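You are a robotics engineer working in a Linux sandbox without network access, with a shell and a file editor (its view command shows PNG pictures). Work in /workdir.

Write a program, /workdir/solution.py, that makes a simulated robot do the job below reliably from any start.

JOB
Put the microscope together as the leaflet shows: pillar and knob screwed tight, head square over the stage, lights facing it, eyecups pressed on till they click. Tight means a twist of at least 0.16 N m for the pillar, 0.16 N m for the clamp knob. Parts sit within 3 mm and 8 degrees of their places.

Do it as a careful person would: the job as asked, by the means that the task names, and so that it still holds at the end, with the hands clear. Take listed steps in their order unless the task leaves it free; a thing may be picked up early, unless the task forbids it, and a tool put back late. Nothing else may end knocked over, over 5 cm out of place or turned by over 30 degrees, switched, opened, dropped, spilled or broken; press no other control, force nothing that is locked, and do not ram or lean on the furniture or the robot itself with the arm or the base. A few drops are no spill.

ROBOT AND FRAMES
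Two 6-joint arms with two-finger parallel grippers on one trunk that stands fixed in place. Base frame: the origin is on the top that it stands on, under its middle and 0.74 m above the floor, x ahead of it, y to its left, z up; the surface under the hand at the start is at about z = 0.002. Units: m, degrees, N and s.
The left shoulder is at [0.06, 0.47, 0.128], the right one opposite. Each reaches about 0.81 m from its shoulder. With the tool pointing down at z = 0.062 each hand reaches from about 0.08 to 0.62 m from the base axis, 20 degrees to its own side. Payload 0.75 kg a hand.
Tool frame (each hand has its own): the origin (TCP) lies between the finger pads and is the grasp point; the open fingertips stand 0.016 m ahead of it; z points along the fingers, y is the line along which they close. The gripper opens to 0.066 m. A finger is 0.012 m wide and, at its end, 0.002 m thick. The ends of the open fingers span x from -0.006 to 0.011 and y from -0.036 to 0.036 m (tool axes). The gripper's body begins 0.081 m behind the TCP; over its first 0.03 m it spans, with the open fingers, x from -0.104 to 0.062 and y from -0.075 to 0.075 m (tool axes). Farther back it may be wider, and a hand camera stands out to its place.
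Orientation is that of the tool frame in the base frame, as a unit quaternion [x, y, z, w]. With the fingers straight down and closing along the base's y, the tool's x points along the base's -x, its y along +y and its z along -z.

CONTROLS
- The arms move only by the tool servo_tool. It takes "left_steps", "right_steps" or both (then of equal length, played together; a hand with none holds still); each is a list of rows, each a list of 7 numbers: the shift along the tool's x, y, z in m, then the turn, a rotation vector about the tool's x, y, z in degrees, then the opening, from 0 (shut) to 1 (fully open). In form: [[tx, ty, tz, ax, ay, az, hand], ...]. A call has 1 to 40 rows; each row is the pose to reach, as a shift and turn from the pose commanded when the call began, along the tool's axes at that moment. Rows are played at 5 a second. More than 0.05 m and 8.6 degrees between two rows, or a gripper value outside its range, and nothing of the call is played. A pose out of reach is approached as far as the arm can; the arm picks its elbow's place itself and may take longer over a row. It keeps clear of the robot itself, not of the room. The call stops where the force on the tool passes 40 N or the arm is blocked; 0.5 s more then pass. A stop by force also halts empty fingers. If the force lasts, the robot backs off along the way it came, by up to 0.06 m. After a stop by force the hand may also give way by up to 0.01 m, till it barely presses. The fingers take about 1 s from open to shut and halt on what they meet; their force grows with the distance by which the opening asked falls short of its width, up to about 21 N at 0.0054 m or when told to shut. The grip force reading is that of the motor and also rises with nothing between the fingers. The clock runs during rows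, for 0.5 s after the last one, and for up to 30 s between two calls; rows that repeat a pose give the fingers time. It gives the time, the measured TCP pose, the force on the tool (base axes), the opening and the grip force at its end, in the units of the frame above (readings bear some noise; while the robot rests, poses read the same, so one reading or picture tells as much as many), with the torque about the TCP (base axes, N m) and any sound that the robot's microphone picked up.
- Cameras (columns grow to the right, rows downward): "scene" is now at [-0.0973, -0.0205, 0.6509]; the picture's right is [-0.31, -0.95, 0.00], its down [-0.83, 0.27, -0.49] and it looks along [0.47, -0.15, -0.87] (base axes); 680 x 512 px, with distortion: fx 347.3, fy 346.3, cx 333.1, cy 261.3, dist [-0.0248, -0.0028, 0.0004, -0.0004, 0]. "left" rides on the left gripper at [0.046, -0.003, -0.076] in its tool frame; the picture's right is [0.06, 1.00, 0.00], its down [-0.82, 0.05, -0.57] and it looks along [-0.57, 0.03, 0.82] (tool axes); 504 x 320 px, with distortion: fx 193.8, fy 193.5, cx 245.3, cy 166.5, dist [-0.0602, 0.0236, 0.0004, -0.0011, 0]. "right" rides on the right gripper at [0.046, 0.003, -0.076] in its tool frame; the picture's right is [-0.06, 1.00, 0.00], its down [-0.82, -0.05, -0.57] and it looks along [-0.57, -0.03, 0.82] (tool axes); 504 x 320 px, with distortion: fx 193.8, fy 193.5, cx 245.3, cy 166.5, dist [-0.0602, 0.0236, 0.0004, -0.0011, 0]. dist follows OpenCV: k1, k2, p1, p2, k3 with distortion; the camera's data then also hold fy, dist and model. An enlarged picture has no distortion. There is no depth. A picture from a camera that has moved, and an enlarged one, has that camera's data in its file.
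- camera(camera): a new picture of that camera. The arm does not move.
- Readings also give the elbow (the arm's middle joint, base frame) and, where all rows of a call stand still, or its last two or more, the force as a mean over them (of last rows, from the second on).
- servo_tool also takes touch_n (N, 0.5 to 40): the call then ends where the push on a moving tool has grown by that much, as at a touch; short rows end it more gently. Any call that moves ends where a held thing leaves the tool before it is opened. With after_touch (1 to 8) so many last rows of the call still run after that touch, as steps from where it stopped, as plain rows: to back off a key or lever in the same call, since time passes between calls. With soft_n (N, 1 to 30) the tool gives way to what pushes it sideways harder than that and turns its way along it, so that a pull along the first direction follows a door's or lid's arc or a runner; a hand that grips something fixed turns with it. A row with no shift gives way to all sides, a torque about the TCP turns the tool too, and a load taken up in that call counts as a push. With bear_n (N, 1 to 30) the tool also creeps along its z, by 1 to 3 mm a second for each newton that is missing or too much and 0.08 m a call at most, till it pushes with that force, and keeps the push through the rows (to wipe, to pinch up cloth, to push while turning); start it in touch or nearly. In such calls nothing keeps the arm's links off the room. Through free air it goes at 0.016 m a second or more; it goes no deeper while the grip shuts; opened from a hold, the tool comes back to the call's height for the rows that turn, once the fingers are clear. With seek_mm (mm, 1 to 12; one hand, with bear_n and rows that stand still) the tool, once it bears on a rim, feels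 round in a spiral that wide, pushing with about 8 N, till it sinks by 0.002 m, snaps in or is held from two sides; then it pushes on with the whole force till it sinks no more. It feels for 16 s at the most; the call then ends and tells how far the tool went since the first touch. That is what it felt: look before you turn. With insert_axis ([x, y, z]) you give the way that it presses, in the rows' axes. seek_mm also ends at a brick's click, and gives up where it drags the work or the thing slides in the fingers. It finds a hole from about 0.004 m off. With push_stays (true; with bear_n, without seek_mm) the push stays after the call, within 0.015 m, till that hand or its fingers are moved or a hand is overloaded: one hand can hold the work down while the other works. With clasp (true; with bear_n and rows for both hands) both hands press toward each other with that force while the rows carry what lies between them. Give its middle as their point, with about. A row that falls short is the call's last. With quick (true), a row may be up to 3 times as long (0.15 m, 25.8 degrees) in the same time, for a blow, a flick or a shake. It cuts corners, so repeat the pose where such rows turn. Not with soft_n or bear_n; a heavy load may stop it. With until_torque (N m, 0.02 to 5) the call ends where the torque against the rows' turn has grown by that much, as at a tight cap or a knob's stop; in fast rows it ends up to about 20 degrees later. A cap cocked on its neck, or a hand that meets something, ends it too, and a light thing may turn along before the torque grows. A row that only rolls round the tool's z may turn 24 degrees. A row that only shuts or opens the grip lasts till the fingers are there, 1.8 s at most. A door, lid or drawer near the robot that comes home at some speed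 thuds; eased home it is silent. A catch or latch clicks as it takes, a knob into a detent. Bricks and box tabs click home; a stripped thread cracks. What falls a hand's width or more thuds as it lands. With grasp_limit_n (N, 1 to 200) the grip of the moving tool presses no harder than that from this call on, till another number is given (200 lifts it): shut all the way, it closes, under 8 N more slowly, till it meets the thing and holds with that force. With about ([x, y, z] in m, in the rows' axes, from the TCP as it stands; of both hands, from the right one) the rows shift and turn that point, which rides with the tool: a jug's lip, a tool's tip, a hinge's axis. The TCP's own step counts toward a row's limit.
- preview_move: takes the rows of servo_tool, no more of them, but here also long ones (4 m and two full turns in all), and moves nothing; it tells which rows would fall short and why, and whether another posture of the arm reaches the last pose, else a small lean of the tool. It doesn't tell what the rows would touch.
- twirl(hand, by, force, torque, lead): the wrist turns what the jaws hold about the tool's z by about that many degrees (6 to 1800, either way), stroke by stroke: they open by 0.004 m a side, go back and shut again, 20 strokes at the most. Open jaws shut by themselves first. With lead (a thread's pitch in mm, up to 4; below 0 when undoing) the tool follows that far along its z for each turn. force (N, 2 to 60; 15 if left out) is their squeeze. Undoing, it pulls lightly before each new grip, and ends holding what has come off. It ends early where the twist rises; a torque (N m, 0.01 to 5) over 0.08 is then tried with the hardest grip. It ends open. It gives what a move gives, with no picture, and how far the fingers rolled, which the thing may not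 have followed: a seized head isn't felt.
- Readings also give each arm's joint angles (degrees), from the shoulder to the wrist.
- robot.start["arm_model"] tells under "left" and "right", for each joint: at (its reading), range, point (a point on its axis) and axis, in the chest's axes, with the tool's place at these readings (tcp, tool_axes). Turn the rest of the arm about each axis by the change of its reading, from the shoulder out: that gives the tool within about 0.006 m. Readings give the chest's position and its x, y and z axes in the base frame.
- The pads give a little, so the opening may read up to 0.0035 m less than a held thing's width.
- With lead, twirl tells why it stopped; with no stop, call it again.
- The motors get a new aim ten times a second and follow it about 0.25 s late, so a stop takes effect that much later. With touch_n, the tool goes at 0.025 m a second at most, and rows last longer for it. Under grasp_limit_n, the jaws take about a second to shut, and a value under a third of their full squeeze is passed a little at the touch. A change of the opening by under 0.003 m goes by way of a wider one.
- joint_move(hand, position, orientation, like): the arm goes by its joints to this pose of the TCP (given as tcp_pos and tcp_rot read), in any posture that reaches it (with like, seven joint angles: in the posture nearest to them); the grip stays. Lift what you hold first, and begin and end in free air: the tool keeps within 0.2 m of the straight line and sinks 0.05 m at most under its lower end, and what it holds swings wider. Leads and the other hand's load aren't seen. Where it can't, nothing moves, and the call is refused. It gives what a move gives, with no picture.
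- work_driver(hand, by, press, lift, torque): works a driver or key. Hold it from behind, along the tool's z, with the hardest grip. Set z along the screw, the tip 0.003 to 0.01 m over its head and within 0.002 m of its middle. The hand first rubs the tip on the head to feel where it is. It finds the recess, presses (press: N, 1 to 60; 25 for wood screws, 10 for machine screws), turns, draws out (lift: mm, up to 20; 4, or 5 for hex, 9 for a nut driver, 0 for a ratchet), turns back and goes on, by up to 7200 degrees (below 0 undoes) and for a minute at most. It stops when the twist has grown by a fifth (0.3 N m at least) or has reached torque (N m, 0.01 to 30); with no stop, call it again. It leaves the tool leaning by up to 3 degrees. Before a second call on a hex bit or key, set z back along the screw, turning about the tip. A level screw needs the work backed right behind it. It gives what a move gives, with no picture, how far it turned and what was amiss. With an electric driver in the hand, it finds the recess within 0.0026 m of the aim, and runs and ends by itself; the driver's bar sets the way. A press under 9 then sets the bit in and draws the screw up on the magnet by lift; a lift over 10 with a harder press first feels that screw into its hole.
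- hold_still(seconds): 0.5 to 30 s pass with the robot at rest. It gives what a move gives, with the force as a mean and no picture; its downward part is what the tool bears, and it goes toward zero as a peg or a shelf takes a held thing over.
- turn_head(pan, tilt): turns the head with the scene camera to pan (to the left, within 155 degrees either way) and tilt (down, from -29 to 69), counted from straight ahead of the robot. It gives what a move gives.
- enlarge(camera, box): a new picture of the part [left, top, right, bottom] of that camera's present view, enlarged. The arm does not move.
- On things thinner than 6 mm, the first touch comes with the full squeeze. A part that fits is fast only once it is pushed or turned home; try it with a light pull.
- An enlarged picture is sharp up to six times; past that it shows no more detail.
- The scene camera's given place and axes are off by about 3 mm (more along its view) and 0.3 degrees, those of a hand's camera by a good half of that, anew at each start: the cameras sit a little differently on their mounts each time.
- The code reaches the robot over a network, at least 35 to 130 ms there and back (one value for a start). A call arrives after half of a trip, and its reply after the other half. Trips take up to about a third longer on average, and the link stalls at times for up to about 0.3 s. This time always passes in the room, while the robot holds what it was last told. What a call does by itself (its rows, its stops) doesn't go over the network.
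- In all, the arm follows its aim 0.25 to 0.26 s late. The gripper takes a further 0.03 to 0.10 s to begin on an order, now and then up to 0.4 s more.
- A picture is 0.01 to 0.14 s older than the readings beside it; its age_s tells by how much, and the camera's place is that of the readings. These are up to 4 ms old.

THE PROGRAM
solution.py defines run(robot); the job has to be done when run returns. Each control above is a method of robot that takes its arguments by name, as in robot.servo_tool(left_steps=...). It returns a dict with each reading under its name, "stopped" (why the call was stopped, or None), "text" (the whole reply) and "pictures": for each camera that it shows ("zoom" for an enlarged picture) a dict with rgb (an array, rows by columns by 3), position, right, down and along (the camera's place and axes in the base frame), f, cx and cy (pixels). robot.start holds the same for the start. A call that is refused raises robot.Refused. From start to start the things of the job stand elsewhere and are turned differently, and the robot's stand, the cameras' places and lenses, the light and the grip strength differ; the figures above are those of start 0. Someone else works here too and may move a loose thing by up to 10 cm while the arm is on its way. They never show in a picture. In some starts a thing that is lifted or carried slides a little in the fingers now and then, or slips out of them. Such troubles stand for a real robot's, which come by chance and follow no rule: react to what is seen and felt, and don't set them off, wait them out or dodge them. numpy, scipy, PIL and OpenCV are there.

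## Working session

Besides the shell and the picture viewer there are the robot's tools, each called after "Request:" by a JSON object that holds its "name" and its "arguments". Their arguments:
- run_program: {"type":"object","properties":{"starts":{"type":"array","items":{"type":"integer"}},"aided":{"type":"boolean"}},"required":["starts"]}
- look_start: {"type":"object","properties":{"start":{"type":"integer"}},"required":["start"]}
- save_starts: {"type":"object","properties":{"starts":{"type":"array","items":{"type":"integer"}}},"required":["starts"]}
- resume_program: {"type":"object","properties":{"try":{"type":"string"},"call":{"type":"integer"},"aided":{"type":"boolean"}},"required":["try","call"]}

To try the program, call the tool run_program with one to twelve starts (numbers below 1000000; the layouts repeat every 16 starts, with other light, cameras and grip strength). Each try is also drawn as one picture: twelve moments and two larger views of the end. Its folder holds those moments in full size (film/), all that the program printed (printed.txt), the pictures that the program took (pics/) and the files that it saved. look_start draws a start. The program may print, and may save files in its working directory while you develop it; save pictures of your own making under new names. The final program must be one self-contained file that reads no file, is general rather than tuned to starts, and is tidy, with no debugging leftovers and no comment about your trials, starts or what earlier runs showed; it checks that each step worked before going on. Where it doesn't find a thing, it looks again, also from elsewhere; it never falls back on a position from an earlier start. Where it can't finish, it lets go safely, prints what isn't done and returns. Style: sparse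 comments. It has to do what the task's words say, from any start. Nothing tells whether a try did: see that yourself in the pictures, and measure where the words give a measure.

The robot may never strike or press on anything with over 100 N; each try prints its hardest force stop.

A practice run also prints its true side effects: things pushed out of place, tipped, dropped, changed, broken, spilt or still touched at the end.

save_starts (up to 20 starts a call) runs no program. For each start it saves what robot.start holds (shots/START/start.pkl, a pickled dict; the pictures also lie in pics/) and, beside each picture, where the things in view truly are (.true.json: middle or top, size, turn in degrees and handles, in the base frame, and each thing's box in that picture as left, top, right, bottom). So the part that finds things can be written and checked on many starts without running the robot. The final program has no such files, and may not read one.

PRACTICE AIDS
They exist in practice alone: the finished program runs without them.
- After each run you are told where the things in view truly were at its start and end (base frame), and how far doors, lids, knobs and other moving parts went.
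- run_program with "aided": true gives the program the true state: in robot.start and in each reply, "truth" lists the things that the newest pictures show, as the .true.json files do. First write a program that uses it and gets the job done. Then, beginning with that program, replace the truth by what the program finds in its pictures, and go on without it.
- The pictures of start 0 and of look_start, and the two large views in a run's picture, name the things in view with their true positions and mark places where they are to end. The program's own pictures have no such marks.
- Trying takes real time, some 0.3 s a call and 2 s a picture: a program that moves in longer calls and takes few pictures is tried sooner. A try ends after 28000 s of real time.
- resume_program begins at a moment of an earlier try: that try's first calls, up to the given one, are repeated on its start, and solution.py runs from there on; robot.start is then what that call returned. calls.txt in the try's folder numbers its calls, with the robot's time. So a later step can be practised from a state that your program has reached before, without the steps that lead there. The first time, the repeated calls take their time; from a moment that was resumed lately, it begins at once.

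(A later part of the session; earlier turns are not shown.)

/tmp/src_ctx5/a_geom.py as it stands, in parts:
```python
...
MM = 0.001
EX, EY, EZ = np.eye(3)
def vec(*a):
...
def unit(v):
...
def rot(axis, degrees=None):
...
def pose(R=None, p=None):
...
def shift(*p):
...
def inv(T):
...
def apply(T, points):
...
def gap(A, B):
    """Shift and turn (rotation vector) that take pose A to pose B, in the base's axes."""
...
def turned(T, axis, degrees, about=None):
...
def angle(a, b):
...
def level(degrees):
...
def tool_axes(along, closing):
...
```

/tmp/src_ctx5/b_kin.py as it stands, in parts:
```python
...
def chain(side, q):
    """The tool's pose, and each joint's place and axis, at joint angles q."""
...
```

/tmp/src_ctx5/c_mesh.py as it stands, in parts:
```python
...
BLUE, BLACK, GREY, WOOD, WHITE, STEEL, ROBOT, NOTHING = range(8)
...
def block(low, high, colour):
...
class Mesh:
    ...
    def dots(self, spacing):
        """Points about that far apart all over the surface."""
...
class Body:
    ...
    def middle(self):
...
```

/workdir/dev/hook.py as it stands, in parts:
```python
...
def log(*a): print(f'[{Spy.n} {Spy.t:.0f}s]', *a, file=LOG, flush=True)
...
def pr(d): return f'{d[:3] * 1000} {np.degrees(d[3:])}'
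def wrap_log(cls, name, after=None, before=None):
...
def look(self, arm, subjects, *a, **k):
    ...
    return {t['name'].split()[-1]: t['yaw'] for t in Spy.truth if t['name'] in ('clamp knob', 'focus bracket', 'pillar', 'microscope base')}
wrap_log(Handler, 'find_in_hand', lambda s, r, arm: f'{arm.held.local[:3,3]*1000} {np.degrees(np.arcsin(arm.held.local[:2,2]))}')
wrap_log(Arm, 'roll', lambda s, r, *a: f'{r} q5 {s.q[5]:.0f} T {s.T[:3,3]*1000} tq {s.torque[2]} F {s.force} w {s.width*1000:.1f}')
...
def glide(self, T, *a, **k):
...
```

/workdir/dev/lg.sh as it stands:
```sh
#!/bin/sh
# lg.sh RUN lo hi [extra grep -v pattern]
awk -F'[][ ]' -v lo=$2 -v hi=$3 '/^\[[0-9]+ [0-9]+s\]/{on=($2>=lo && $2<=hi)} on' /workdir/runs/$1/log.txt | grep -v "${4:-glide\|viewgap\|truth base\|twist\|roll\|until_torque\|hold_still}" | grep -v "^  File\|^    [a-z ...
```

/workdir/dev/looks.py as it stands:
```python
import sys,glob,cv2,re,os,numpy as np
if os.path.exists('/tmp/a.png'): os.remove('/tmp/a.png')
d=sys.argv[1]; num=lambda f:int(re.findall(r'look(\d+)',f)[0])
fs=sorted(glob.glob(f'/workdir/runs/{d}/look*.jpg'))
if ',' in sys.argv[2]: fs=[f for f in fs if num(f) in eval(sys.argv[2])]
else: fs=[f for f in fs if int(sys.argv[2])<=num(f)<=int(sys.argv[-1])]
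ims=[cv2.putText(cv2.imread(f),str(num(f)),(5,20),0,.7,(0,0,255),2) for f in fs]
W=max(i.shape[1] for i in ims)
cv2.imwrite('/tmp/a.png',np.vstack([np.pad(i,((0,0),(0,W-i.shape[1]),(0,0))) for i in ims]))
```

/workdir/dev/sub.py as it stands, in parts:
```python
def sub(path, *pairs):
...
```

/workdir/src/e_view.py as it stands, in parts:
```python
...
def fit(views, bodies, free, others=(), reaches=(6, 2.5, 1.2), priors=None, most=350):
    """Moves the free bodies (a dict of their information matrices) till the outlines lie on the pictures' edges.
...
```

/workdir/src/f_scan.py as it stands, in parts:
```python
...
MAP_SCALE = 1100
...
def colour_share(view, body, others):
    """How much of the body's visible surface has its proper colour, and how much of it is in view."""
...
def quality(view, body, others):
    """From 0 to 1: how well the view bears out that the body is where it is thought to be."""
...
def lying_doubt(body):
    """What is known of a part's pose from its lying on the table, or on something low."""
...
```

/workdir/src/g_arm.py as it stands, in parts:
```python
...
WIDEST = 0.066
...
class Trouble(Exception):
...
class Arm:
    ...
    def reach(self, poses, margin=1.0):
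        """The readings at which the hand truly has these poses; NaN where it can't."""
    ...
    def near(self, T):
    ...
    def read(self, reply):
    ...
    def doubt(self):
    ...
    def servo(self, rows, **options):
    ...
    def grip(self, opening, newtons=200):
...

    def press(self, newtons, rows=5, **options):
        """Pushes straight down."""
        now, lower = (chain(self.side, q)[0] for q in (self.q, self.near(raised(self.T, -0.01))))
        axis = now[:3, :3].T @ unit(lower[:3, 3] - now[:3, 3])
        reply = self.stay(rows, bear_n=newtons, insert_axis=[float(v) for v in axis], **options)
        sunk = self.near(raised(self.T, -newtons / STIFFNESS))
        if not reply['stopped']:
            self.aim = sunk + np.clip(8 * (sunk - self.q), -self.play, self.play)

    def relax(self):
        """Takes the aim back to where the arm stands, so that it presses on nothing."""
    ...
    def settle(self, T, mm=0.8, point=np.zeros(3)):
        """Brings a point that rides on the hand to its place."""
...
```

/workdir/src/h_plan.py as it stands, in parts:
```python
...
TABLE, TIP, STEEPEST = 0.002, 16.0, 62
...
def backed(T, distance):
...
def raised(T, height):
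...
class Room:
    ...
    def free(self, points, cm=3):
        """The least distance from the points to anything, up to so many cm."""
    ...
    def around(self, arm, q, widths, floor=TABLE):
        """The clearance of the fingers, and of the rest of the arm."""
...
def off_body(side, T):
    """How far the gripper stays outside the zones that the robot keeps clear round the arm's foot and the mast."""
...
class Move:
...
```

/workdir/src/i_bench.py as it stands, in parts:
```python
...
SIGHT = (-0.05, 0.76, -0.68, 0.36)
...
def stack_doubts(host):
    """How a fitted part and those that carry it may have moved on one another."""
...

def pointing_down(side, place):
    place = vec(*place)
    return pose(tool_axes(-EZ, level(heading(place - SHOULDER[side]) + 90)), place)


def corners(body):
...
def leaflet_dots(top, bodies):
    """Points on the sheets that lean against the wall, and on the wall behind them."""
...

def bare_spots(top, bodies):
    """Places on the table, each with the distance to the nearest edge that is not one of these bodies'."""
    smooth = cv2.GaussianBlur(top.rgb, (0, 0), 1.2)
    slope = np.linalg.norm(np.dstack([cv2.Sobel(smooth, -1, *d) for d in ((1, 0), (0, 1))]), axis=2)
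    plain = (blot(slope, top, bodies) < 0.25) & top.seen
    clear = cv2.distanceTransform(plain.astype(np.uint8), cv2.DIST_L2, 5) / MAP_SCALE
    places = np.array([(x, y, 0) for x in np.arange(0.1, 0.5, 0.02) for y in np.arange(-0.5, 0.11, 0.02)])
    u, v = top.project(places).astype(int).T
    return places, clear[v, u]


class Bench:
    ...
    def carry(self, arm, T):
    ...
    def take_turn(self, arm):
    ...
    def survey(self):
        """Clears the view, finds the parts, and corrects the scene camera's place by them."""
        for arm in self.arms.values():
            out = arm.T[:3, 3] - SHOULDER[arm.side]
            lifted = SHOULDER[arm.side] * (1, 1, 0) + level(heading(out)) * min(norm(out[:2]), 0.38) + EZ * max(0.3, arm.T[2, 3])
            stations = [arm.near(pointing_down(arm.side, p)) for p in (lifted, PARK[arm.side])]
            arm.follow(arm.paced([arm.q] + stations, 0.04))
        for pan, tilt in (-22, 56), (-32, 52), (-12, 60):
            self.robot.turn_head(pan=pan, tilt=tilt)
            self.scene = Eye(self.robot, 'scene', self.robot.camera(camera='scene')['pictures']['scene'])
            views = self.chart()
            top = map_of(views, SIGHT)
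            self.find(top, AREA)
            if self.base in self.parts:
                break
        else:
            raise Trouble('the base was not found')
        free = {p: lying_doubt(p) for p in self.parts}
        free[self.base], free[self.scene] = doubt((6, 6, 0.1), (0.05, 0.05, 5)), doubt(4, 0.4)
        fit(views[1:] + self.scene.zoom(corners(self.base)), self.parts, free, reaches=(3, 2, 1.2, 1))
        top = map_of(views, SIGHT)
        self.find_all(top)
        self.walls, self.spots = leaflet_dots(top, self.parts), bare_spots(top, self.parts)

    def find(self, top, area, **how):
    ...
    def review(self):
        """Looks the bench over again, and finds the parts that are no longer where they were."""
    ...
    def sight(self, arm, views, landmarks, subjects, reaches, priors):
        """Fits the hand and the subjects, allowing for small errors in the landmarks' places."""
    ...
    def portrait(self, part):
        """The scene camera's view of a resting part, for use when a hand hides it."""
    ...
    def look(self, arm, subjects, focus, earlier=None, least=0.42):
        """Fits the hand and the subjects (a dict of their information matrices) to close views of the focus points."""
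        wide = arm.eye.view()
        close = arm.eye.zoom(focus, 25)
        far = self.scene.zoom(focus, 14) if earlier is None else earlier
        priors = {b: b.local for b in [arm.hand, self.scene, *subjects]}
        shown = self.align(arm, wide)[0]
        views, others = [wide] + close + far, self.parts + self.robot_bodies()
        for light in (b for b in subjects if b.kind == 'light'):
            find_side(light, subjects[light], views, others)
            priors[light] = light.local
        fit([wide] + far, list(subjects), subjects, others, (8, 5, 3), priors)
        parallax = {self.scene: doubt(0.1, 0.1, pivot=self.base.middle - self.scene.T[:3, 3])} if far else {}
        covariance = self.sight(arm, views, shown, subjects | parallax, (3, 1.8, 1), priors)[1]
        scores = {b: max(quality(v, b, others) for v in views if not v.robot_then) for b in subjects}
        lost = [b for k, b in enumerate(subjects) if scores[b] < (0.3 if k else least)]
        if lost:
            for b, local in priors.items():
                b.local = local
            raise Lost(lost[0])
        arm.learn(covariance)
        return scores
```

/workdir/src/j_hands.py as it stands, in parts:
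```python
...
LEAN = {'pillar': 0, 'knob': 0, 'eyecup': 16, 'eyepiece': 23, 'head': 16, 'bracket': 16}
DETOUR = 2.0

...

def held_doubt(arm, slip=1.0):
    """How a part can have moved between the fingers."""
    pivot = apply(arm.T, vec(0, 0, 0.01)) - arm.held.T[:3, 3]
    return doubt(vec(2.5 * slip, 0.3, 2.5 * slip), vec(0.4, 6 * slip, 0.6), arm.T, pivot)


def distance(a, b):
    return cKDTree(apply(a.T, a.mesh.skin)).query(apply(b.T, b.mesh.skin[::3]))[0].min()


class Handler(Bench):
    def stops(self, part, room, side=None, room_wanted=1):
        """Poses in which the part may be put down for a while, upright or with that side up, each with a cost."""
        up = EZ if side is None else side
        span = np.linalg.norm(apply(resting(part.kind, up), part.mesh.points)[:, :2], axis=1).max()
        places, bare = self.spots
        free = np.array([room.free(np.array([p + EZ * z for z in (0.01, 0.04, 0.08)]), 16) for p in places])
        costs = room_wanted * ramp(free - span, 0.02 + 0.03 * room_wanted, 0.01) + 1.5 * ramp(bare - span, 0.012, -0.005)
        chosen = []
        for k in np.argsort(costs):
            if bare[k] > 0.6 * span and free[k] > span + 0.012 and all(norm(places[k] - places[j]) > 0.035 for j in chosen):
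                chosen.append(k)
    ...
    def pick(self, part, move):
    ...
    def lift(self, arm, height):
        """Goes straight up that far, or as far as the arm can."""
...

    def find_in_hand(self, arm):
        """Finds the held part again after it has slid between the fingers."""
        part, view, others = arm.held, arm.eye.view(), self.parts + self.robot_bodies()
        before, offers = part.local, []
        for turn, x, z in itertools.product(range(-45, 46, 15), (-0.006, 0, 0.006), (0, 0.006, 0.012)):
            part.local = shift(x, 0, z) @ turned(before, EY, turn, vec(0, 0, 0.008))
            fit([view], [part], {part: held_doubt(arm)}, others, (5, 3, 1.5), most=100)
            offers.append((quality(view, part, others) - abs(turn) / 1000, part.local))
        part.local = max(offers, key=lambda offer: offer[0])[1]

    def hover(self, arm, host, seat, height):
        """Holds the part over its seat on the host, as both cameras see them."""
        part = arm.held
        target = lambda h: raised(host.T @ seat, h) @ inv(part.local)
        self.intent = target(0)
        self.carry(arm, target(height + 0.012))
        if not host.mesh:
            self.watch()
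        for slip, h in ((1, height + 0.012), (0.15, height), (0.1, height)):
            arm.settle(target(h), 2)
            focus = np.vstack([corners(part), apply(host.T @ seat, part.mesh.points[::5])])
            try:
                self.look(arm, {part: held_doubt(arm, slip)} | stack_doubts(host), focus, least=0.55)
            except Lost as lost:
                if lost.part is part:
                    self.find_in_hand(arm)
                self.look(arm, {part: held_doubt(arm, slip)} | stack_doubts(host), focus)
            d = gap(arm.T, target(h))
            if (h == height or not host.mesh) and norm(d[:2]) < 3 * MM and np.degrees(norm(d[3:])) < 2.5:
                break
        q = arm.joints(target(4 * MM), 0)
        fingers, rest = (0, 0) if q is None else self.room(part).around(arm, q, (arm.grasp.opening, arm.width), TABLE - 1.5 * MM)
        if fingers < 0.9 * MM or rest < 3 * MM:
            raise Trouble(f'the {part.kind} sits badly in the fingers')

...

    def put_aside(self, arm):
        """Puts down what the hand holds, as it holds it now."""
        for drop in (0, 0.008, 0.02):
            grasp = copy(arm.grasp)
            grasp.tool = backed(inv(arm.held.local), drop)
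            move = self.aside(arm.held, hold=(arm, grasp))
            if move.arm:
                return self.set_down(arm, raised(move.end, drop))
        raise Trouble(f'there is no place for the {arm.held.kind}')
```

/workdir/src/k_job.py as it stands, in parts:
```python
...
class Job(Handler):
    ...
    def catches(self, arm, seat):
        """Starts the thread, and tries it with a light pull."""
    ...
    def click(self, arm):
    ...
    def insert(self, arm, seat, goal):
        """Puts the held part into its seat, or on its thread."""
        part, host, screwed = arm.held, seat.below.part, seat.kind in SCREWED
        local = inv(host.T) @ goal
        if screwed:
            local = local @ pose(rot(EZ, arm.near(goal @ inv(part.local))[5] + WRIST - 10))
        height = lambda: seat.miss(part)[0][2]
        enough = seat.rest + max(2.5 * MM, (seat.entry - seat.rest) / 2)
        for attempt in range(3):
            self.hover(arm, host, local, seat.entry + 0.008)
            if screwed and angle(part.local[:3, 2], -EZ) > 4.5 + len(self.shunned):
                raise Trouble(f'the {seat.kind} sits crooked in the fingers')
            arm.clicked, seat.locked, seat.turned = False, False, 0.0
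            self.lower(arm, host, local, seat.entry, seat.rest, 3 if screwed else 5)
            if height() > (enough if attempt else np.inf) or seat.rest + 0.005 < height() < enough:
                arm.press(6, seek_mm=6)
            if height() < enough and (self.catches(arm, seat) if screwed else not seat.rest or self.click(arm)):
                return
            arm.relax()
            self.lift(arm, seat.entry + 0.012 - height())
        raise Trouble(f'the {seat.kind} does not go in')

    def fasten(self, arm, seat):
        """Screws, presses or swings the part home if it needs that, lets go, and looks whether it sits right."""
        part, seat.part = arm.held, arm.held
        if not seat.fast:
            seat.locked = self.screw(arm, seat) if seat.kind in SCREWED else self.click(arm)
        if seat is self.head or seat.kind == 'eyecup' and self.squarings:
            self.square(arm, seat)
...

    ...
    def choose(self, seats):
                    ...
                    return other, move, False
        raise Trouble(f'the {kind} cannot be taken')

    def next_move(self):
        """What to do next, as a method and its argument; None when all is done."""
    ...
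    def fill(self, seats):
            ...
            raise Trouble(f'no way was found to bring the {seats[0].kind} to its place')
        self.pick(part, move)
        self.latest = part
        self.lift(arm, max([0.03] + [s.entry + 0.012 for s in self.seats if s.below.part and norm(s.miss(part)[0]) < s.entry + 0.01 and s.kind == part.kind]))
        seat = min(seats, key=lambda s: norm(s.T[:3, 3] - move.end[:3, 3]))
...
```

```bash
cd /workdir; W=200 dev/lg.sh 032_start33 15 60; W=200 dev/lg.sh 032_start45 206 228; rm -f /tmp/a.png; python dev/looks.py 032_start33 30,38,46,56
```

```text
[15 10s] survey missing [] cpu 31
[15 10s] ==== STEP plate
[15 10s] aside pillar at [ 89.7 -60.   75. ] right lean 7.5 depth 13.0 open 46 q [83.3 17.8 93.7  5.4 73.4 46.7] -> [ 73.8 -15.4 134.8   8.1  63.   70. ] end [ 100. -240.    2.] cpu 5
[18 50s] calibrate right [ 0.6  0.5 -0.9 -0.9 -0.1 -4.4] [1.7 0.8 0.8] eye [ 46.5   3.4 -75.4] 
[24 54s]   look r hand [2.9 0.3 4.6] [0.7 0.3 0.1] | pillar q=0.90 [-1.4  0.4  0.6] [ 0.1  0.4 -0. ]
[27 57s]   look r hand [-1.7  0.8  0.4] [-0.1  0.   0.1] | pillar q=0.64 [ 0.1  0.2 -0.4] [0.2 0.2 0. ]
[32 64s] pick pillar width 29.3 of 30.0 
[38 68s]   look r hand [-0.8 -2.5 -1.5] [-0.  -0.1  0.2] | pillar q=0.61 [-1.6  0.1  1. ] [-0.4  0.1 -0. ]
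[43 71s] find_in_hand [-11.1   0.5  92.3] [ 7.9 -0.6] 
[46 71s]   look r hand [ 0.2  0.8 -0.5] [-0.1  0.1 -0. ] | pillar q=0.52 [-0.4  0.4  0.2] [-0.2 -0.1 -0. ]
[46 71s]   before lower: in hand [-11.5   1.   92.5] [ 8.  -0.8]
[50 81s]     > servo_tool {'bear_n': 2} F [0.49, 0.14, -0.31] Tq [-0.07, 0.03, -0.03] w 0.0293 | 
[51 83s]     > servo_tool {'bear_n': 2} F [0.36, 0.21, -0.18] Tq [-0.04, 0.0, -0.05] w 0.0293 | 
[51 83s] lower -9.1 
[57 87s]   look r hand [2.  0.8 0.7] [-0.1 -0.1 -0.1] | pillar q=0.89 [ 1.  -0.1  0.4] [ 0.4 -0.1 -0. ]
[57 87s] set_down None cpu 8
[57 87s] ==== STEP plate
[57 87s] plan plate at [ 97.7 -41.    5. ] cost 2.73 direct True right lean 15.0 depth 3.0 open 66 q [78.4 27.2 94.8 15.3 65.5 66.6] -> [ 38.4  17.4 106.3  18.   59.9  78.8] end [ 334.7 -178.9   22.7]
[207 280s]   look r hand [-1.8 -0.9  1.6] [ 0.3 -0.1  0. ] | pillar q=0.89 [-0.1 -0.2 -0.1] [-0.1  0.   0. ]
[210 284s]   look r hand [-0.3 -0.5 -0.9] [ 0.  0. -0.] | pillar q=0.85 [-0.1 -0.  -0.1] [ 0.  0. -0.]
[214 290s] pick pillar width 29.4 of 30.0 cpu 3
[221 302s]   look r hand [ 2.7 -1.3 -2.4] [0.3 0.1 0. ] | pillar q=0.62 [-0.4 -0.7 -3.6] [-0.1 -2.4 -0.4] | base q=0.69 [0.1 0.2 0. ] [-0.  -0.  -0.2]
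[228 308s]   look r hand [-0.7  0.6  0.1] [-0.1  0.1 -0. ] | pillar q=0.58 [0.3 0.  0.6] [-0.1  0.4 -0. ] | base q=0.75 [-0.1  0.  -0. ] [0.  0.  0.1]
[228 308s]   before lower: in hand [ 1.8 -0.7 82.6] [ 1.7 -0.2]
```

View /tmp/a.png

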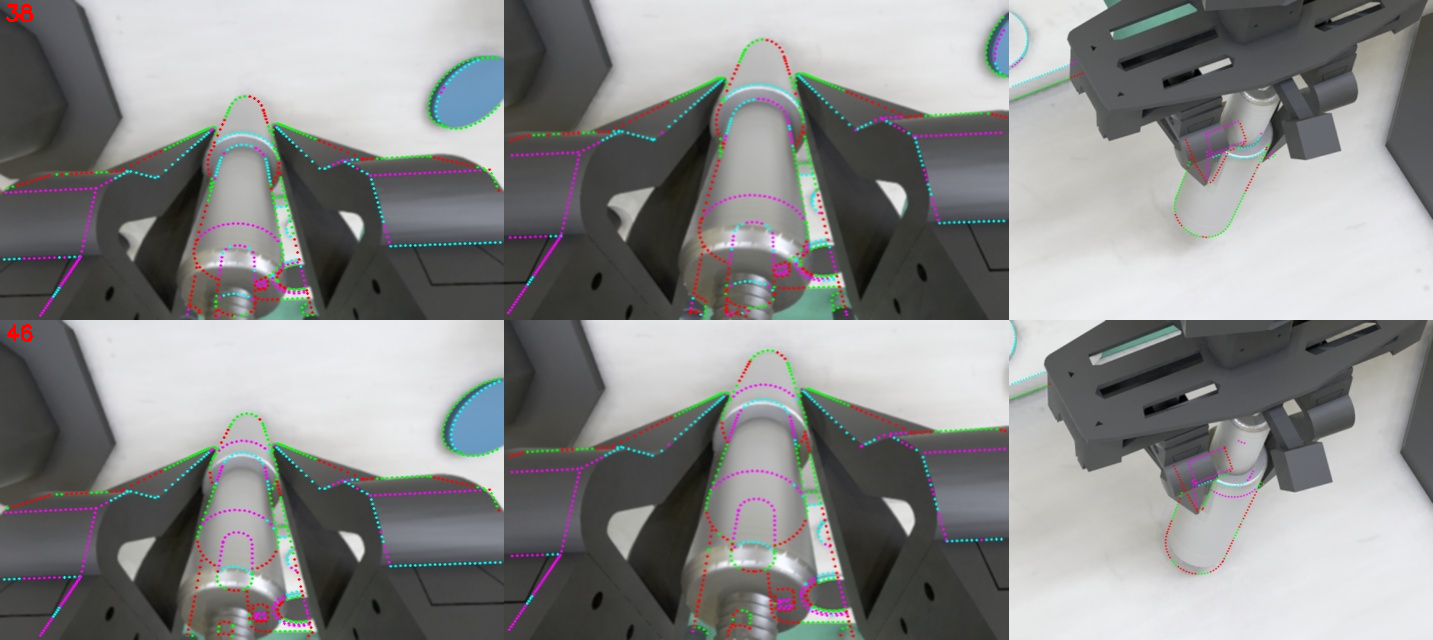

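```bash
cd /workdir; sed -n 76,230p src/e_view.py; grep -n "def find_side" -B1 -A22 src/f_scan.py; cat dev/sub.py; grep -h -B30 "held thing left" runs/0{28,31,32}_*/log.txt | grep -E "pick|RECOVER" | cut -c1-120
```

```text
    def scale(self, point):
        """Pixels to the metre at that point."""
        return self.f / max(apply(inv(self.camera.T), point)[2], 0.02)


class Outline:
    """Points on the edges of a body that a view should show, with the material on either side."""

    def __init__(self, view, body, others=(), spacing=6.0, most=350):
        self.view, self.body = view, body
        T, eye, mesh = body.T, view.eye, body.mesh
        edges = mesh.outline(apply(inv(T), eye))
        ends = apply(T, mesh.points[edges])
        pixels = view.project(ends)
        ahead = np.all((ends - eye) @ view.camera.T[:3, 2] > 0.01, 1)
        ahead &= np.all((pixels.max(1) > 0) & (pixels.min(1) < view.size), 1)
        along = pixels[:, 1] - pixels[:, 0]
        length = np.minimum(np.linalg.norm(along, axis=1), view.size[0]) * ahead
        total = np.r_[0, np.cumsum(length)]
        marks = np.arange(0.5, total[-1], max(spacing, total[-1] / most))
        k = np.searchsorted(total, marks) - 1
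        share = ((marks - total[k]) / length[k])[:, None]
        points = ends[k, 0] * (1 - share) + ends[k, 1] * share
        at, normal = view.project(points), unit(along[k]) @ np.array([[0, 1], [-1, 0]])
        rays = view.rays(np.concatenate([at, at - 1.5 * normal, at + 1.5 * normal]))
        depth, colour, face, who = (a.reshape((3, -1) + a.shape[1:]) for a in cast(view.scene(body, others), eye, rays))
        distance = np.linalg.norm(points - eye, axis=1)
        keep = view.shows(at) & (depth[0] > distance - 0.6 * MM)
        keep &= np.all((who[1:] <= 0) | (depth[1:] > distance - 3 * MM), 0)
        same = colour[1] == colour[2]
        with np.errstate(invalid='ignore'):
            smooth = (np.sum(face[1] * face[2], 1) > 0.85) & (np.abs(depth[1] - depth[2]) < 3 * MM)
        keep &= ~(same & (smooth | (colour[1] == NOTHING)))
        self.edges, self.share = edges[k][keep], share[keep]
        self.local, self.at, self.normal = apply(inv(T), points[keep]), at[keep], normal[keep]
        self.sides = np.where(colour[1:, keep] == ROBOT, BLACK, colour[1:, keep])
        self.faint = self.sides[0] == self.sides[1]
        self.outward = ((who[1] == 0) * 1.0 - (who[2] == 0))[keep]

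    def search(self, reach):
        """Finds up to four likely edges along each point's normal."""
        steps = np.arange(-int(reach) - 4, int(reach) + 5)
        n = len(self.at)
        self.offsets, self.weights = np.zeros((n, 4)), np.zeros((n, 4))
        if not n:
            return
        line = self.at[:, None] + steps[:, None] * self.normal[:, None]
        side = self.normal[:, None, ::-1] * vec(-1.2, 1.2)
        rgb = (self.view.sample(line - side) + self.view.sample(line) + self.view.sample(line + side)) / 3
        slope = np.linalg.norm(rgb[:, 2:] - rgb[:, :-2], axis=2)
        before, here, after = slope[:, 1:-3], slope[:, 2:-2], slope[:, 3:-1]
        i, j = np.nonzero((here > before) & (here >= after) & self.view.shows(line[:, 3:-3], 1))
        a, b = (rgb[i, j] + rgb[i, j + 1]) / 2, (rgb[i, j + 5] + rgb[i, j + 6]) / 2
        weight = np.zeros(here.shape)
        weight[i, j] = edge_weight(a, b, here[i, j], self.sides[0][i], self.sides[1][i])
        offset = steps[3:-3] + 0.5 * (before - after) / np.minimum(before - 2 * here + after, -1e-6)
        best = np.argsort(-weight * np.exp(-0.3 * (steps[3:-3] / reach) ** 2), 1)[:, :4]
        self.offsets, self.weights = np.take_along_axis(offset, best, 1), np.take_along_axis(weight, best, 1)

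    def match(self, width):
        """Each point's way to its edge in pixels, and the trust in it."""
        now = np.sum((self.view.project(apply(self.body.T, self.local)) - self.at) * self.normal, 1)
        way = self.offsets - now[:, None]
        w = self.weights ** 2 * np.exp(-0.5 * (way / width) ** 2)
        total = w.sum(1)
        return (w * way).sum(1) / (total + 1e-9), total / (total + 0.15) * np.where(self.faint, 0.4, 1)

    def support(self, width):
        """How many of the clear edge points were found, and how many there are."""
        return ramp(self.match(width)[1][~self.faint], 0.1, 0.6).sum(), int((~self.faint).sum())


def edge_weight(a, b, slope, first, second):
    k = np.arange(len(a))
    like_a, like_b = likeness(a), likeness(b)
    same = first == second
    contrast = slope / (0.25 + (a + b).mean(1) / 2)
    weight = ramp(contrast, 0.015, np.where(same, 0.15, 0.25)) ** 0.7
    weight *= (0.1 + 0.9 * like_a[k, first]) * (0.1 + 0.9 * like_b[k, second])
    rise = (b - a).mean(1) / (slope + 1e-6)
    dark = (first == BLACK) * 1.0 - (second == BLACK)
    weight *= np.where(dark == 0, 1, ramp(rise * dark, -0.1, 0.25))
    for material in (BLUE, BLACK, WOOD):
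        weight *= 1 - 0.6 * ~same * ((first == material) * like_b[:, material] + (second == material) * like_a[:, material])
    return weight


def slopes(outline, bodies):
    """Pixels that each outline point moves along its normal, for a shift and turn of each body."""
    view = outline.view
    C = view.camera.T
    points = apply(outline.body.T, outline.local)
    c = apply(inv(C), points)
    n = outline.normal
    g = np.column_stack([n, -np.sum(n * c[:, :2], 1) / c[:, 2]]) * (view.f / c[:, 2:]) @ C[:3, :3].T
    J = np.zeros((len(points), 6 * len(bodies)))
    for k, body in enumerate(bodies):
        sign = outline.body.rides_on(body) * 1.0 - view.camera.rides_on(body)
        if sign:
            J[:, 6 * k:6 * k + 6] = sign * np.column_stack([g, np.cross(points - body.T[:3, 3], g)])
    return J


def doubt(mm, degrees, axes=None, pivot=np.zeros(3)):
    """Information matrix of a pose known to so many mm and degrees, along the axes and about a pivot off its origin."""
    sigma = np.r_[np.broadcast_to(mm, 3) * MM, np.radians(np.broadcast_to(degrees, 3))]
    A = np.kron(np.eye(2), np.eye(3) if axes is None else axes[:3, :3])
    A[3:] += np.cross(pivot, A[:3].T).T
    return A @ np.diag(sigma ** -2.0) @ A.T


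def fit(views, bodies, free, others=(), reaches=(6, 2.5, 1.2), priors=None, most=350):
    """Moves the free bodies (a dict of their information matrices) till the outlines lie on the pictures' edges.

    Reaches are in mm. Returns the share of the outlines that was found, and the covariance of the free poses."""
    movers = list(free)
    start = {b: (priors or {}).get(b, b.local) for b in movers}
    scene = list(bodies) + [b for b in others if b not in bodies]
    for reach in reaches:
        outlines = [Outline(v, b, scene, most=most) for v in views for b in bodies]
        for o in outlines:
            o.scale = o.view.scale(o.body.middle) * MM
            o.reach = float(np.clip(reach * o.scale, 3, 70))
            o.search(o.reach)
        for width in (0.6, 0.5, 0.4, 0.3, 0.25, 0.2):
            H, rhs = np.zeros((6 * len(movers),) * 2), np.zeros(6 * len(movers))
            for k, b in enumerate(movers):
                s = slice(6 * k, 6 * k + 6)
                H[s, s] = free[b]
                rhs[s] = free[b] @ gap(b.T, start[b] if b.parent is None else b.parent.T @ start[b])
            for o in outlines:
                if len(o.at):
                    blur = max(width * o.reach, 0.9)
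                    way, trust = o.match(blur)
                    J = slopes(o, movers)
                    w = trust / (1.0 + (0.3 * o.scale) ** 2 + (0.7 * blur) ** 2)
                    swell = w * o.outward / np.sqrt(w @ o.outward ** 2 + (0.3 + 0.15 * o.scale) ** -2)
                    H += J.T @ (J * w[:, None]) - np.outer(swell @ J, swell @ J)
                    rhs += J.T @ (w * way) - (swell @ J) * (swell @ way)
            step = np.linalg.solve(H, rhs) if movers else ()
            locals_ = []
            for k, b in enumerate(movers):
                T = moved(b.T, step[6 * k:6 * k + 6])
                locals_.append(T if b.parent is None else inv(b.parent.T) @ T)
            for b, local in zip(movers, locals_):
                b.local = local
    found, sought = np.sum([o.support(max(1.2, 0.35 * o.scale)) for o in outlines], 0)
    return found / (sought + 5), np.linalg.inv(H)
174-
175:def find_side(light, known, views, others):
176-    """Finds which way a light's head points, if the views do not bear out the pose that it is thought to have."""
177-    before, best = light.T, (-1.0, None)
178-    for turn in (0, 45, -45, 90, -90, 135, -135, 180):
179-        light.T = before @ pose(rot(EZ, turn))
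180-        fit(views, [light], {light: known}, others, (8, 5, 3, 1.5), most=100)
181-        scores = sorted(quality(view, light, others) for view in views)[-2:]
182-        best = max(best, (np.mean(scores) + 0.04 * (turn == 0) + 20 * min(lowest(light) + 0.002, 0), light.local), key=lambda b: b[0])
183-        if best[0] > 0.9:
184-            break
185-    light.local = best[1]
186-
187-
188-def lowest(body):
189-    return apply(body.T, body.mesh.points)[:, 2].min()
def sub(path, *pairs):
    path='/workdir/'+path
    s=open(path).read()
    for a,b in zip(pairs[::2],pairs[1::2]):
        if isinstance(a,tuple): a=s[s.index(a[0]):s.index(a[1],s.index(a[0]))] if a[1] else s[s.index(a[0]):]
        assert a in s,(path,a)
        s=s.replace(a,b)
    open(path,'w').write(s)
[102 153s] pick light width 14.6 of 15.6 
[142 210s] pick light width 14.4 of 15.6 
[144 213s] RECOVER Trouble('the left arm was stopped: stopped in row 1 (left hand): the held thing left the tool; the co
[177 272s] pick light width 14.6 of 15.6 
[179 276s] RECOVER Trouble('the left arm was stopped: stopped in row 8 (left hand): the held thing left the tool; the co
[286 397s] pick bracket width 31.6 of 31.6 
[288 402s] RECOVER Trouble('the right arm was stopped: stopped in row 13 (right hand): the held thing left the tool; the
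```

```bash
cd /workdir; grep -n "def quality" -B22 -A8 src/f_scan.py; ls runs/032_start45/pics | sed -n '/^219/,/^229/p' | grep png | tr '\n' ' '; ls runs/032_start45 runs/032_start33 runs/032_start39 | grep pkl | tr '\n' ' '; grep -h "plan light\|plan pillar" runs/032_start39/log.txt runs/032_start45/log.txt | cut -c1-110
```

```text
95-
96-
97-def apart(kind, A, B):
98-    """How far the farthest point of a part moves from one pose to the other."""
99-    points = MESHES[kind].points[::7]
100-    if kind in ROUND:
101-        points = points * EZ
102-    return float(np.linalg.norm(apply(A, points) - apply(B, points), axis=1).max())
103-
104-
105-def colour_share(view, body, others):
106-    """How much of the body's visible surface has its proper colour, and how much of it is in view."""
107-    points = apply(body.T, body.mesh.skin[::max(1, len(body.mesh.skin) // 300)])
108-    at = view.project(points)
109-    rays = view.rays(at)
110-    _, colour, _, who = cast(view.scene(body, others), view.eye, rays)
111-    mine = (who == 0) & view.shows(at)
112-    if not mine.any():
113-        return 0.0, 0.0
114-    return float(likeness(view.sample(at[None, mine])[0])[np.arange(mine.sum()), colour[mine]].mean()), float(mine.mean())
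115-
116-
117:def quality(view, body, others):
118-    """From 0 to 1: how well the view bears out that the body is where it is thought to be."""
119-    o = Outline(view, body, others, spacing=4)
120-    if len(o.at) < 12:
121-        return 0.0
122-    width = max(1.2, 0.4 * view.scale(body.middle) * MM)
123-    o.search(3 * width)
124-    found = ramp(o.match(width)[1] / np.where(o.faint, 0.4, 1), 0.1, 0.7)
125-    weight = np.where(o.faint, 0.3, 1)
step_bracket_273.pkl step_eyecup_546.pkl step_eyecup_578.pkl step_eyecup_616.pkl step_eyepiece_481.pkl step_eyepiece_514.pkl step_head_432.pkl step_knob_315.pkl step_knob_347.pkl step_light_133.pkl step_light_169.pkl step_light_89.pkl step_pillar_200.pkl step_plate_15.pkl step_plate_57.pkl step_bracket_361.pkl step_eyecup_598.pkl step_eyecup_631.pkl step_eyecup_665.pkl step_eyecup_696.pkl step_eyepiece_523.pkl step_eyepiece_560.pkl step_head_482.pkl step_knob_400.pkl step_light_125.pkl step_light_161.pkl step_light_219.pkl step_light_68.pkl step_light_92.pkl step_pillar_285.pkl step_plate_15.pkl step_bracket_363.pkl step_bracket_415.pkl step_eyecup_721.pkl step_eyecup_756.pkl step_eyecup_793.pkl step_eyepiece_652.pkl step_eyepiece_688.pkl step_head_605.pkl step_knob_472.pkl step_knob_509.pkl step_light_127.pkl step_light_51.pkl step_light_87.pkl step_pillar_159.pkl step_pillar_199.pkl step_pillar_284.pkl step_plate_15.pkl [73 109s] plan light at [242.6 193.1  10.1] cost 7.10 direct False left lean 112.5 depth 4.5 open 32 q [-56.1 
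[92 133s] plan light at [242.6 193.1  10.1] cost 7.09 direct False left lean 82.5 depth 4.5 open 32 q [-57.7  
[125 182s] plan light at [101.1 -94.6   9.6] cost 3.35 direct True right lean -52.5 depth 4.5 open 32 q [71.5 
[161 234s] plan light at [304.9 102.1  10.8] cost 7.71 direct False left lean -52.5 depth 4.5 open 32 q [-43. 
[219 314s] plan light at [ 318.5 -139.1   55.6] cost 0.68 direct True right lean 15.0 depth 7.0 open 32 q [46.
[285 404s] plan pillar at [426.8 -81.8  74.9] cost 0.00 direct True right lean 0.0 depth 13.0 open 46 q [45.6 
[56 80s] plan light at [215.5 -46.2   7.7] cost 1.67 direct True right lean 37.5 depth 7.0 open 32 q [  58.4  
[91 123s] plan light at [ 431.8 -101.2    6.6] cost 5.85 direct False right lean 45.0 depth 2.5 open 32 q [  3
[127 184s] plan light at [ 327.5 -253.    55.4] cost 0.33 direct True right lean 7.5 depth 7.0 open 32 q [ 36.
[167 230s] plan pillar at [257.9  87.   16. ] cost 5.65 direct False left lean -52.5 depth 13.0 open 46 q [-48
[199 268s] plan pillar at [ 160.  -159.3   71.7] cost 0.43 direct True right lean 0.0 depth 13.0 open 46 q [ 7
[284 364s] plan pillar at [ 119.6 -243.6   73.5] cost 0.40 direct True right lean 0.0 depth 13.0 open 46 q [ 7
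```

```bash
cd /workdir; sed -n 125,130p src/f_scan.py; ls runs/032_start45/pics | grep png | sed -n '60,100p' | tr '\n' ' '; grep -E "camera|enlarge" runs/032_start45/calls.txt | awk '{print NR":"$1 substr($4,1,1)}' | sed -n '95,130p' | tr '\n' ' '; cat runs/032_start45/pics/$(ls runs/032_start45/pics | grep right.json | sed -n 10p) | head -c 700
```

```text
    weight = np.where(o.faint, 0.3, 1)
    colours, visible = colour_share(view, body, others)
    return float(found @ weight / (weight.sum() + 2) * ramp(colours, 0.3, 0.85) * ramp(visible, -0.5, 0.6))


def lying_doubt(body):
128_right.png 129_zoom.png 130_zoom.png 132_right.png 133_zoom.png 134_zoom.png 144_right.png 145_zoom.png 146_zoom.png 147_zoom.png 150_scene.png 151_right.png 152_zoom.png 154_right.png 155_zoom.png 162_right.png 163_zoom.png 164_zoom.png 166_right.png 167_zoom.png 168_zoom.png 179_right.png 180_zoom.png 181_zoom.png 185_left.png 186_zoom.png 187_zoom.png 189_left.png 190_zoom.png 191_zoom.png 194_scene.png 195_left.png 196_zoom.png 198_left.png 199_zoom.png 209_scene.png 210_left.png 211_zoom.png 212_zoom.png 221_left.png 222_zoom.png 95:188e 96:197c 97:198e 98:199e 99:202e 100:204c 101:206c 102:207e 103:209c 104:210e 105:219c 106:220e 107:221e 108:226c 109:227e 110:228e 111:244c 112:245e 113:246e 114:248c 115:249e 116:250e 117:257c 118:258e 119:259e 120:260e 121:261e 122:262e 123:263e 124:264e 125:265e 126:266e 127:268c 128:269c 129:270e 130:271e {"position": [0.2816, -0.0834, 0.0751], "right": [-0.497, -0.8673, 0.0288], "down": [-0.3303, 0.2199, 0.9179], "along": [-0.8024, 0.4467, -0.3958], "f": 193.8, "cx": 245.3, "cy": 166.5, "fy": 193.5, "dist": [-0.0602, 0.0236, 0.0004, -0.0011, 0], "model": "radial", "age_s": 0.051}
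```

```bash
cd /workdir; df -h /workdir | tail -1; cat > /tmp/e1.py <<'E'
exec(open('/workdir/dev/sub.py').read())
sub('src/i_bench.py',
'def bare_spots(top, bodies):', '''def neighbour_dots(top):
    """Points round the instruments and the shelf that line the wall on the next desk, to the right of the mat."""
    r, g, b = np.moveaxis(top.rgb, 2, 0)
    v, u = np.nonzero(cv2.morphologyEx(((g > 1.25 * r) & (g > b)).astype(np.uint8), cv2.MORPH_OPEN, np.ones((25, 25))))
    if not len(u):
        return np.zeros((0, 3))
    corner = vec(SIGHT[1] - v.max() / MAP_SCALE, SIGHT[3] - u.max() / MAP_SCALE, 0)
    return corner + Mesh(block((315, -350, 0), (560, -55, 95), ROBOT), block((440, -350, 0), (560, -50, 450), ROBOT)).dots(8 * MM)


def bare_spots(top, bodies):''',
'''        self.walls, self.spots = leaflet_dots(top, self.parts), bare_spots(top, self.parts)
''','''        self.walls = np.vstack([leaflet_dots(top, self.parts), neighbour_dots(top)])
        self.spots = bare_spots(top, self.parts)
''',
'def pointing_down(side, place):', '''def held_doubt(arm, slip=1.0):
    """How a part can have moved between the fingers."""
    pivot = apply(arm.T, vec(0, 0, 0.01)) - arm.held.T[:3, 3]
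    return doubt(vec(2.5 * slip, 0.3, 2.5 * slip), vec(0.4, 6 * slip, 0.6), arm.T, pivot)


def find_slip(arm, views, others):
    """Tells whether the views show the held part better after a slide between the fingers, and takes that up."""
    part, before = arm.held, arm.held.local
    weights = [np.sqrt(colour_share(view, part, others)[1] + 0.01) for view in views]
    score = lambda: np.average([quality(view, part, others) for view in views], weights=weights)
    best = (score() + 0.05, before)
    for turn, x, z in itertools.product(range(-45, 46, 15), (-0.006, 0, 0.006), (0, 0.006, 0.012)):
        part.local = shift(x, 0, z) @ turned(before, EY, turn, vec(0, 0, 0.008))
        fit(views, [part], {part: held_doubt(arm)}, others, (5, 3, 1.5), most=100)
        best = max(best, (score() - abs(turn) / 1000, part.local), key=lambda b: b[0])
    part.local = best[1]
    return best[1] is not before


def pointing_down(side, place):''',
'''        scores = {b: max(quality(v, b, others) for v in views if not v.robot_then) for b in subjects}
        lost = [b for k, b in enumerate(subjects) if scores[b] < (0.3 if k else least)]
''','''        score = lambda body: max(quality(v, body, others) for v in views if not v.robot_then)
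        if arm.held in subjects and score(arm.held) < 0.72 and find_slip(arm, [wide] + far, others):
            priors[arm.held] = arm.held.local
            covariance = self.sight(arm, views, shown, subjects | parallax, (3, 1.8, 1), priors)[1]
        scores = {b: score(b) for b in subjects}
        lost = [b for k, b in enumerate(subjects) if scores[b] < (0.3 if k else least)]
''')
sub('src/j_hands.py',
('def held_doubt(arm, slip=1.0):','def distance(a, b):'),'',
('    def find_in_hand(self, arm):','    def hover('),'',
('            try:\n                self.look(arm, {part: held_doubt(arm, slip)}','            d = gap(arm.T, target(h))'),
'            self.look(arm, {part: held_doubt(arm, slip)} | stack_doubts(host), focus)\n',
'    def put_aside(self, arm):','''    def drag(self, part):
        """Slides a flat part that cannot be pinched into the open, under the shut fingertips."""
        room, top, offers = self.room(part), part.middle + EZ * (apply(part.T, part.mesh.points)[:, 2].max() - part.middle[2]), []
        for arm, way, lean, yaw in itertools.product(self.arms.values(), map(level, range(0, 360, 20)), (0, 15), range(0, 360, 30)):
            T = backed(pose(tool_axes(rot(np.cross(EZ, way), lean) @ -EZ, level(yaw)), top + 0.022 * way), TIP * MM)
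            stances = np.array([raised(T, 0.002), raised(T, 0.04), raised(shift(DRAG * way) @ T, 0.002)])
            q, outside = arm.reach(stances, 6), off_body(arm.side, stances).min()
            if outside > 0 and np.ptp(q, axis=0).max() < 45:
                ahead = room.free(apply(shift(DRAG * way) @ part.T, part.mesh.skin))
                offers.append((min(outside, ahead, *(min(room.around(arm, at, (0,))) for at in q)) - lean * 1e-5, arm, T, way))
        clear, arm, T, way = max(offers, key=lambda offer: offer[0], default=(0, None, None, None))
        if clear < 2 * MM:
            raise Trouble(f'the {part.kind} cannot be taken')
        self.take_turn(arm)
        arm.opening, earlier = WIDEST, self.portrait(part)
        self.carry(arm, raised(T, 0.05))
        self.look(arm, {part: lying_doubt(part)}, corners(part), earlier, 0.3)
        T = shift(part.middle - top + EZ * (top - part.middle)[2]) @ T
        arm.grip(0)
        arm.glide(raised(T, 0.006), 0.008)
        arm.settle(raised(T, 0.005), 1.2)
        arm.press(3)
        arm.press(3, 10, DRAG * way)
        arm.relax()
        self.lift(arm, 0.06)
        part.T = shift(DRAG * way) @ part.T
        self.review()

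    def put_aside(self, arm):''',
'DETOUR = 2.0','DETOUR, DRAG = 2.0, 0.05')
sub('src/g_arm.py',
('    def press(self, newtons, rows=5, **options):','        sunk = '),
'''    def press(self, newtons, rows=5, slide=np.zeros(3), **options):
        """Pushes straight down, at one place or along a level slide."""
        now, lower, onward = (chain(self.side, q)[0] for q in (self.q, *(self.near(shift(d) @ self.T) for d in (-0.01 * EZ, slide))))
        axis, step = (apply(inv(now), T[:3, 3]) for T in (lower, onward))
        steps = [np.r_[step * k / rows, 0, 0, 0, self.opening / WIDEST] for k in range(1, rows + 1)]
        reply = self.servo(np.round(steps, 6), bear_n=newtons, insert_axis=[float(v) for v in unit(axis)], **options)
''')
sub('src/k_job.py',
('        enough = seat.rest + max(','    def fasten('),
'''        enough, snug = seat.rest + max(2.5 * MM, (seat.entry - seat.rest) / 2), seat.rest + 0.005
        for attempt in range(3):
            self.hover(arm, host, local, seat.entry + 0.008)
            if screwed and angle(part.local[:3, 2], -EZ) > 4.5 + len(self.shunned):
                raise Trouble(f'the {seat.kind} sits crooked in the fingers')
            arm.clicked, seat.locked, seat.turned = False, False, 0.0
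            self.lower(arm, host, local, seat.entry, seat.rest, 3 if screwed else 5)
            if attempt and height() > enough:
                arm.press(6, seek_mm=6)
            for newtons in (6, 12):
                if snug < height() < enough:
                    arm.press(newtons, seek_mm=6)
            down = height() < (enough if attempt == 2 else min(enough, snug))
            if down and (self.catches(arm, seat) if screwed else not seat.rest or self.click(arm)):
                return
            arm.relax()
            self.lift(arm, seat.entry + 0.012 - height())
        raise Trouble(f'the {seat.kind} does not go in')

''',
'''        raise Trouble(f'the {kind} cannot be taken')

    def next_move''','''        if kind != 'plate':
            raise Trouble(f'the {kind} cannot be taken')
        return parts[0], Move(), False

    def next_move''',
'''        self.pick(part, move)
        self.latest = part
''','''        if not arm:
            return self.drag(part)
        self.pick(part, move)
        self.latest = part
''')
sub('dev/hook.py',
"wrap_log(Handler, 'find_in_hand', lambda s, r, arm: f'{arm.held.local[:3,3]*1000} {np.degrees(np.arcsin(arm.held.local[:2,2]))}')",
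"""wrap_log(Handler, 'drag', lambda s, r, part: part.middle * 1000, before=lambda s, part: log('DRAG', part.middle * 1000))
_find_slip = find_slip
def find_slip(arm, *a):
    L = arm.held.local; r = _find_slip(arm, *a); log('  find_slip', arm.held.kind, r, pr(gap(L, arm.held.local))); return r""")
E
python /tmp/e1.py; dev/build.sh; cat dev/lib.py | head -12; grep -n "def dots" -A14 src/c_mesh.py; ls runs/028_start17/*.pkl; W=160 dev/lg.sh 028_start17 0 80 | head -30
```

```text
/dev/vda        252G  9.2G   72G  12% /
import sys, pickle, json, glob, os, time
sys.path.insert(0, '/workdir/dev')
from sheet import sheet
for f in sorted(glob.glob('/workdir/src/*.py')):
    exec(compile(open(f).read(),f,'exec'))
np.set_printoptions(precision=2, suppress=True, linewidth=170)
def draw(view, bodies, others=(), crop=None, k=2, gamma=0.7):
    im = (np.clip(view.rgb * 0.85, 0, 1) ** gamma * 255).astype(np.uint8)
    im = cv2.resize(im, None, fx=k, fy=k, interpolation=cv2.INTER_CUBIC)
    for b in bodies:
        o = Outline(view, b, list(bodies) + list(others), spacing=4, most=1500)
        o.search(3)
74:    def dots(self, spacing):
75-        """Points about that far apart all over the surface."""
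76-        points = []
77-        for a, b, c, d in self.corners[self.areas > 0]:
78-            s, t = (np.linspace(0, 1, int(1.5 * max(norm(e), norm(f)) / spacing) + 2) for e, f in ((b - a, c - d), (d - a, c - b)))
79-            s, t = s[:, None, None], t[:, None]
80-            points.append(((a + s * (b - a)) * (1 - t) + (d + s * (c - d)) * t).reshape(-1, 3))
81-        points = np.concatenate(points)
82-        return points[np.unique(np.round(points / spacing), axis=0, return_index=True)[1]]
83-
84-    @cached_property
85-    def skin(self):
86-        return self.dots(3 * MM)
87-
88-    def facing(self, eye):
runs/028_start17/step_plate_113.pkl
runs/028_start17/step_plate_15.pkl
runs/028_start17/step_plate_164.pkl
runs/028_start17/step_plate_201.pkl
runs/028_start17/step_plate_215.pkl
runs/028_start17/step_plate_227.pkl
runs/028_start17/step_plate_239.pkl
runs/028_start17/step_plate_251.pkl
runs/028_start17/step_plate_263.pkl
runs/028_start17/step_plate_275.pkl
runs/028_start17/step_plate_287.pkl
runs/028_start17/step_plate_299.pkl
runs/028_start17/step_plate_311.pkl
runs/028_start17/step_plate_323.pkl
runs/028_start17/step_plate_335.pkl
runs/028_start17/step_plate_46.pkl
runs/028_start17/step_plate_67.pkl
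runs/028_start17/step_plate_93.pkl
[15 9s] survey missing [] cpu 28
[15 9s] ==== STEP plate
[15 9s] aside pillar at [ 91.3 -63.3  75. ] right lean 7.5 depth 13.0 open 46 q [ 82.2  12.6 101.4   7.5  63.6 105.3] -> [ 73.8 -15.4 134.8   8.1  63.   70. ] e
[18 45s] calibrate right [ 0.1  0.3 -0.5 -0.8 -0.2 -4.4] [ 1.5 -0.1  0.5] eye [ 45.5   2.6 -73.7] 
[25 52s]   look r hand [1. 2. 3.] [ 0.2 -0.1  0.2] | pillar q=0.92 [-1.2  0.3  0.5] [ 0.   0.2 -0. ]
[28 55s]   look r hand [-1.5  0.3 -3. ] [-0.2 -0.5 -0. ] | pillar q=0.81 [-0.5 -0.   1.4] [0.  0.1 0. ]
[31 60s] pick pillar width 29.0 of 30.0 
[37 64s]   look r hand [-0.  -1.1 -0.1] [ 0.2  0.3 -0. ] | pillar q=0.67 [ 0.4  0.6 -2. ] [-0.8 -0.4 -0.3]
[37 64s]   before lower: in hand [-11.2   0.6  81.4] [ 8.3 -0.9]
[40 70s]     > servo_tool {'bear_n': 2} F [-0.02, -0.71, 3.08] Tq [0.03, -0.11, -0.05] w 0.029 | 
[40 70s] lower -2.4 
[46 75s]   look r hand [ 1.2  0.1 -0.2] [-0.1 -0.1 -0.2] | pillar q=0.93 [ 0.3 -0.9 -0.2] [-0.1 -0.3  0. ]
[46 75s] set_down None 
[46 75s] ==== STEP plate
[46 75s] plan plate at [ 99.4 -44.3   5. ] cost 2.69 direct True right lean 7.5 depth 3.0 open 66 q [81.9 25.6 95.5  7.4 64.2 59. ] -> [45.2 20.6 99.1  2.8 68.2
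[51 81s] RECOVER Lost('the plate is not where it was') 
[67 93s] review missing ['plate'] cpu 9
[67 93s] ==== STEP plate
[79 122s] calibrate left [-0.5  0.2 -0.1  3.3  0.9  2.7] [ 0.4 -0.3  0.1] eye [ 46.2  -2.5 -73.9] 
```

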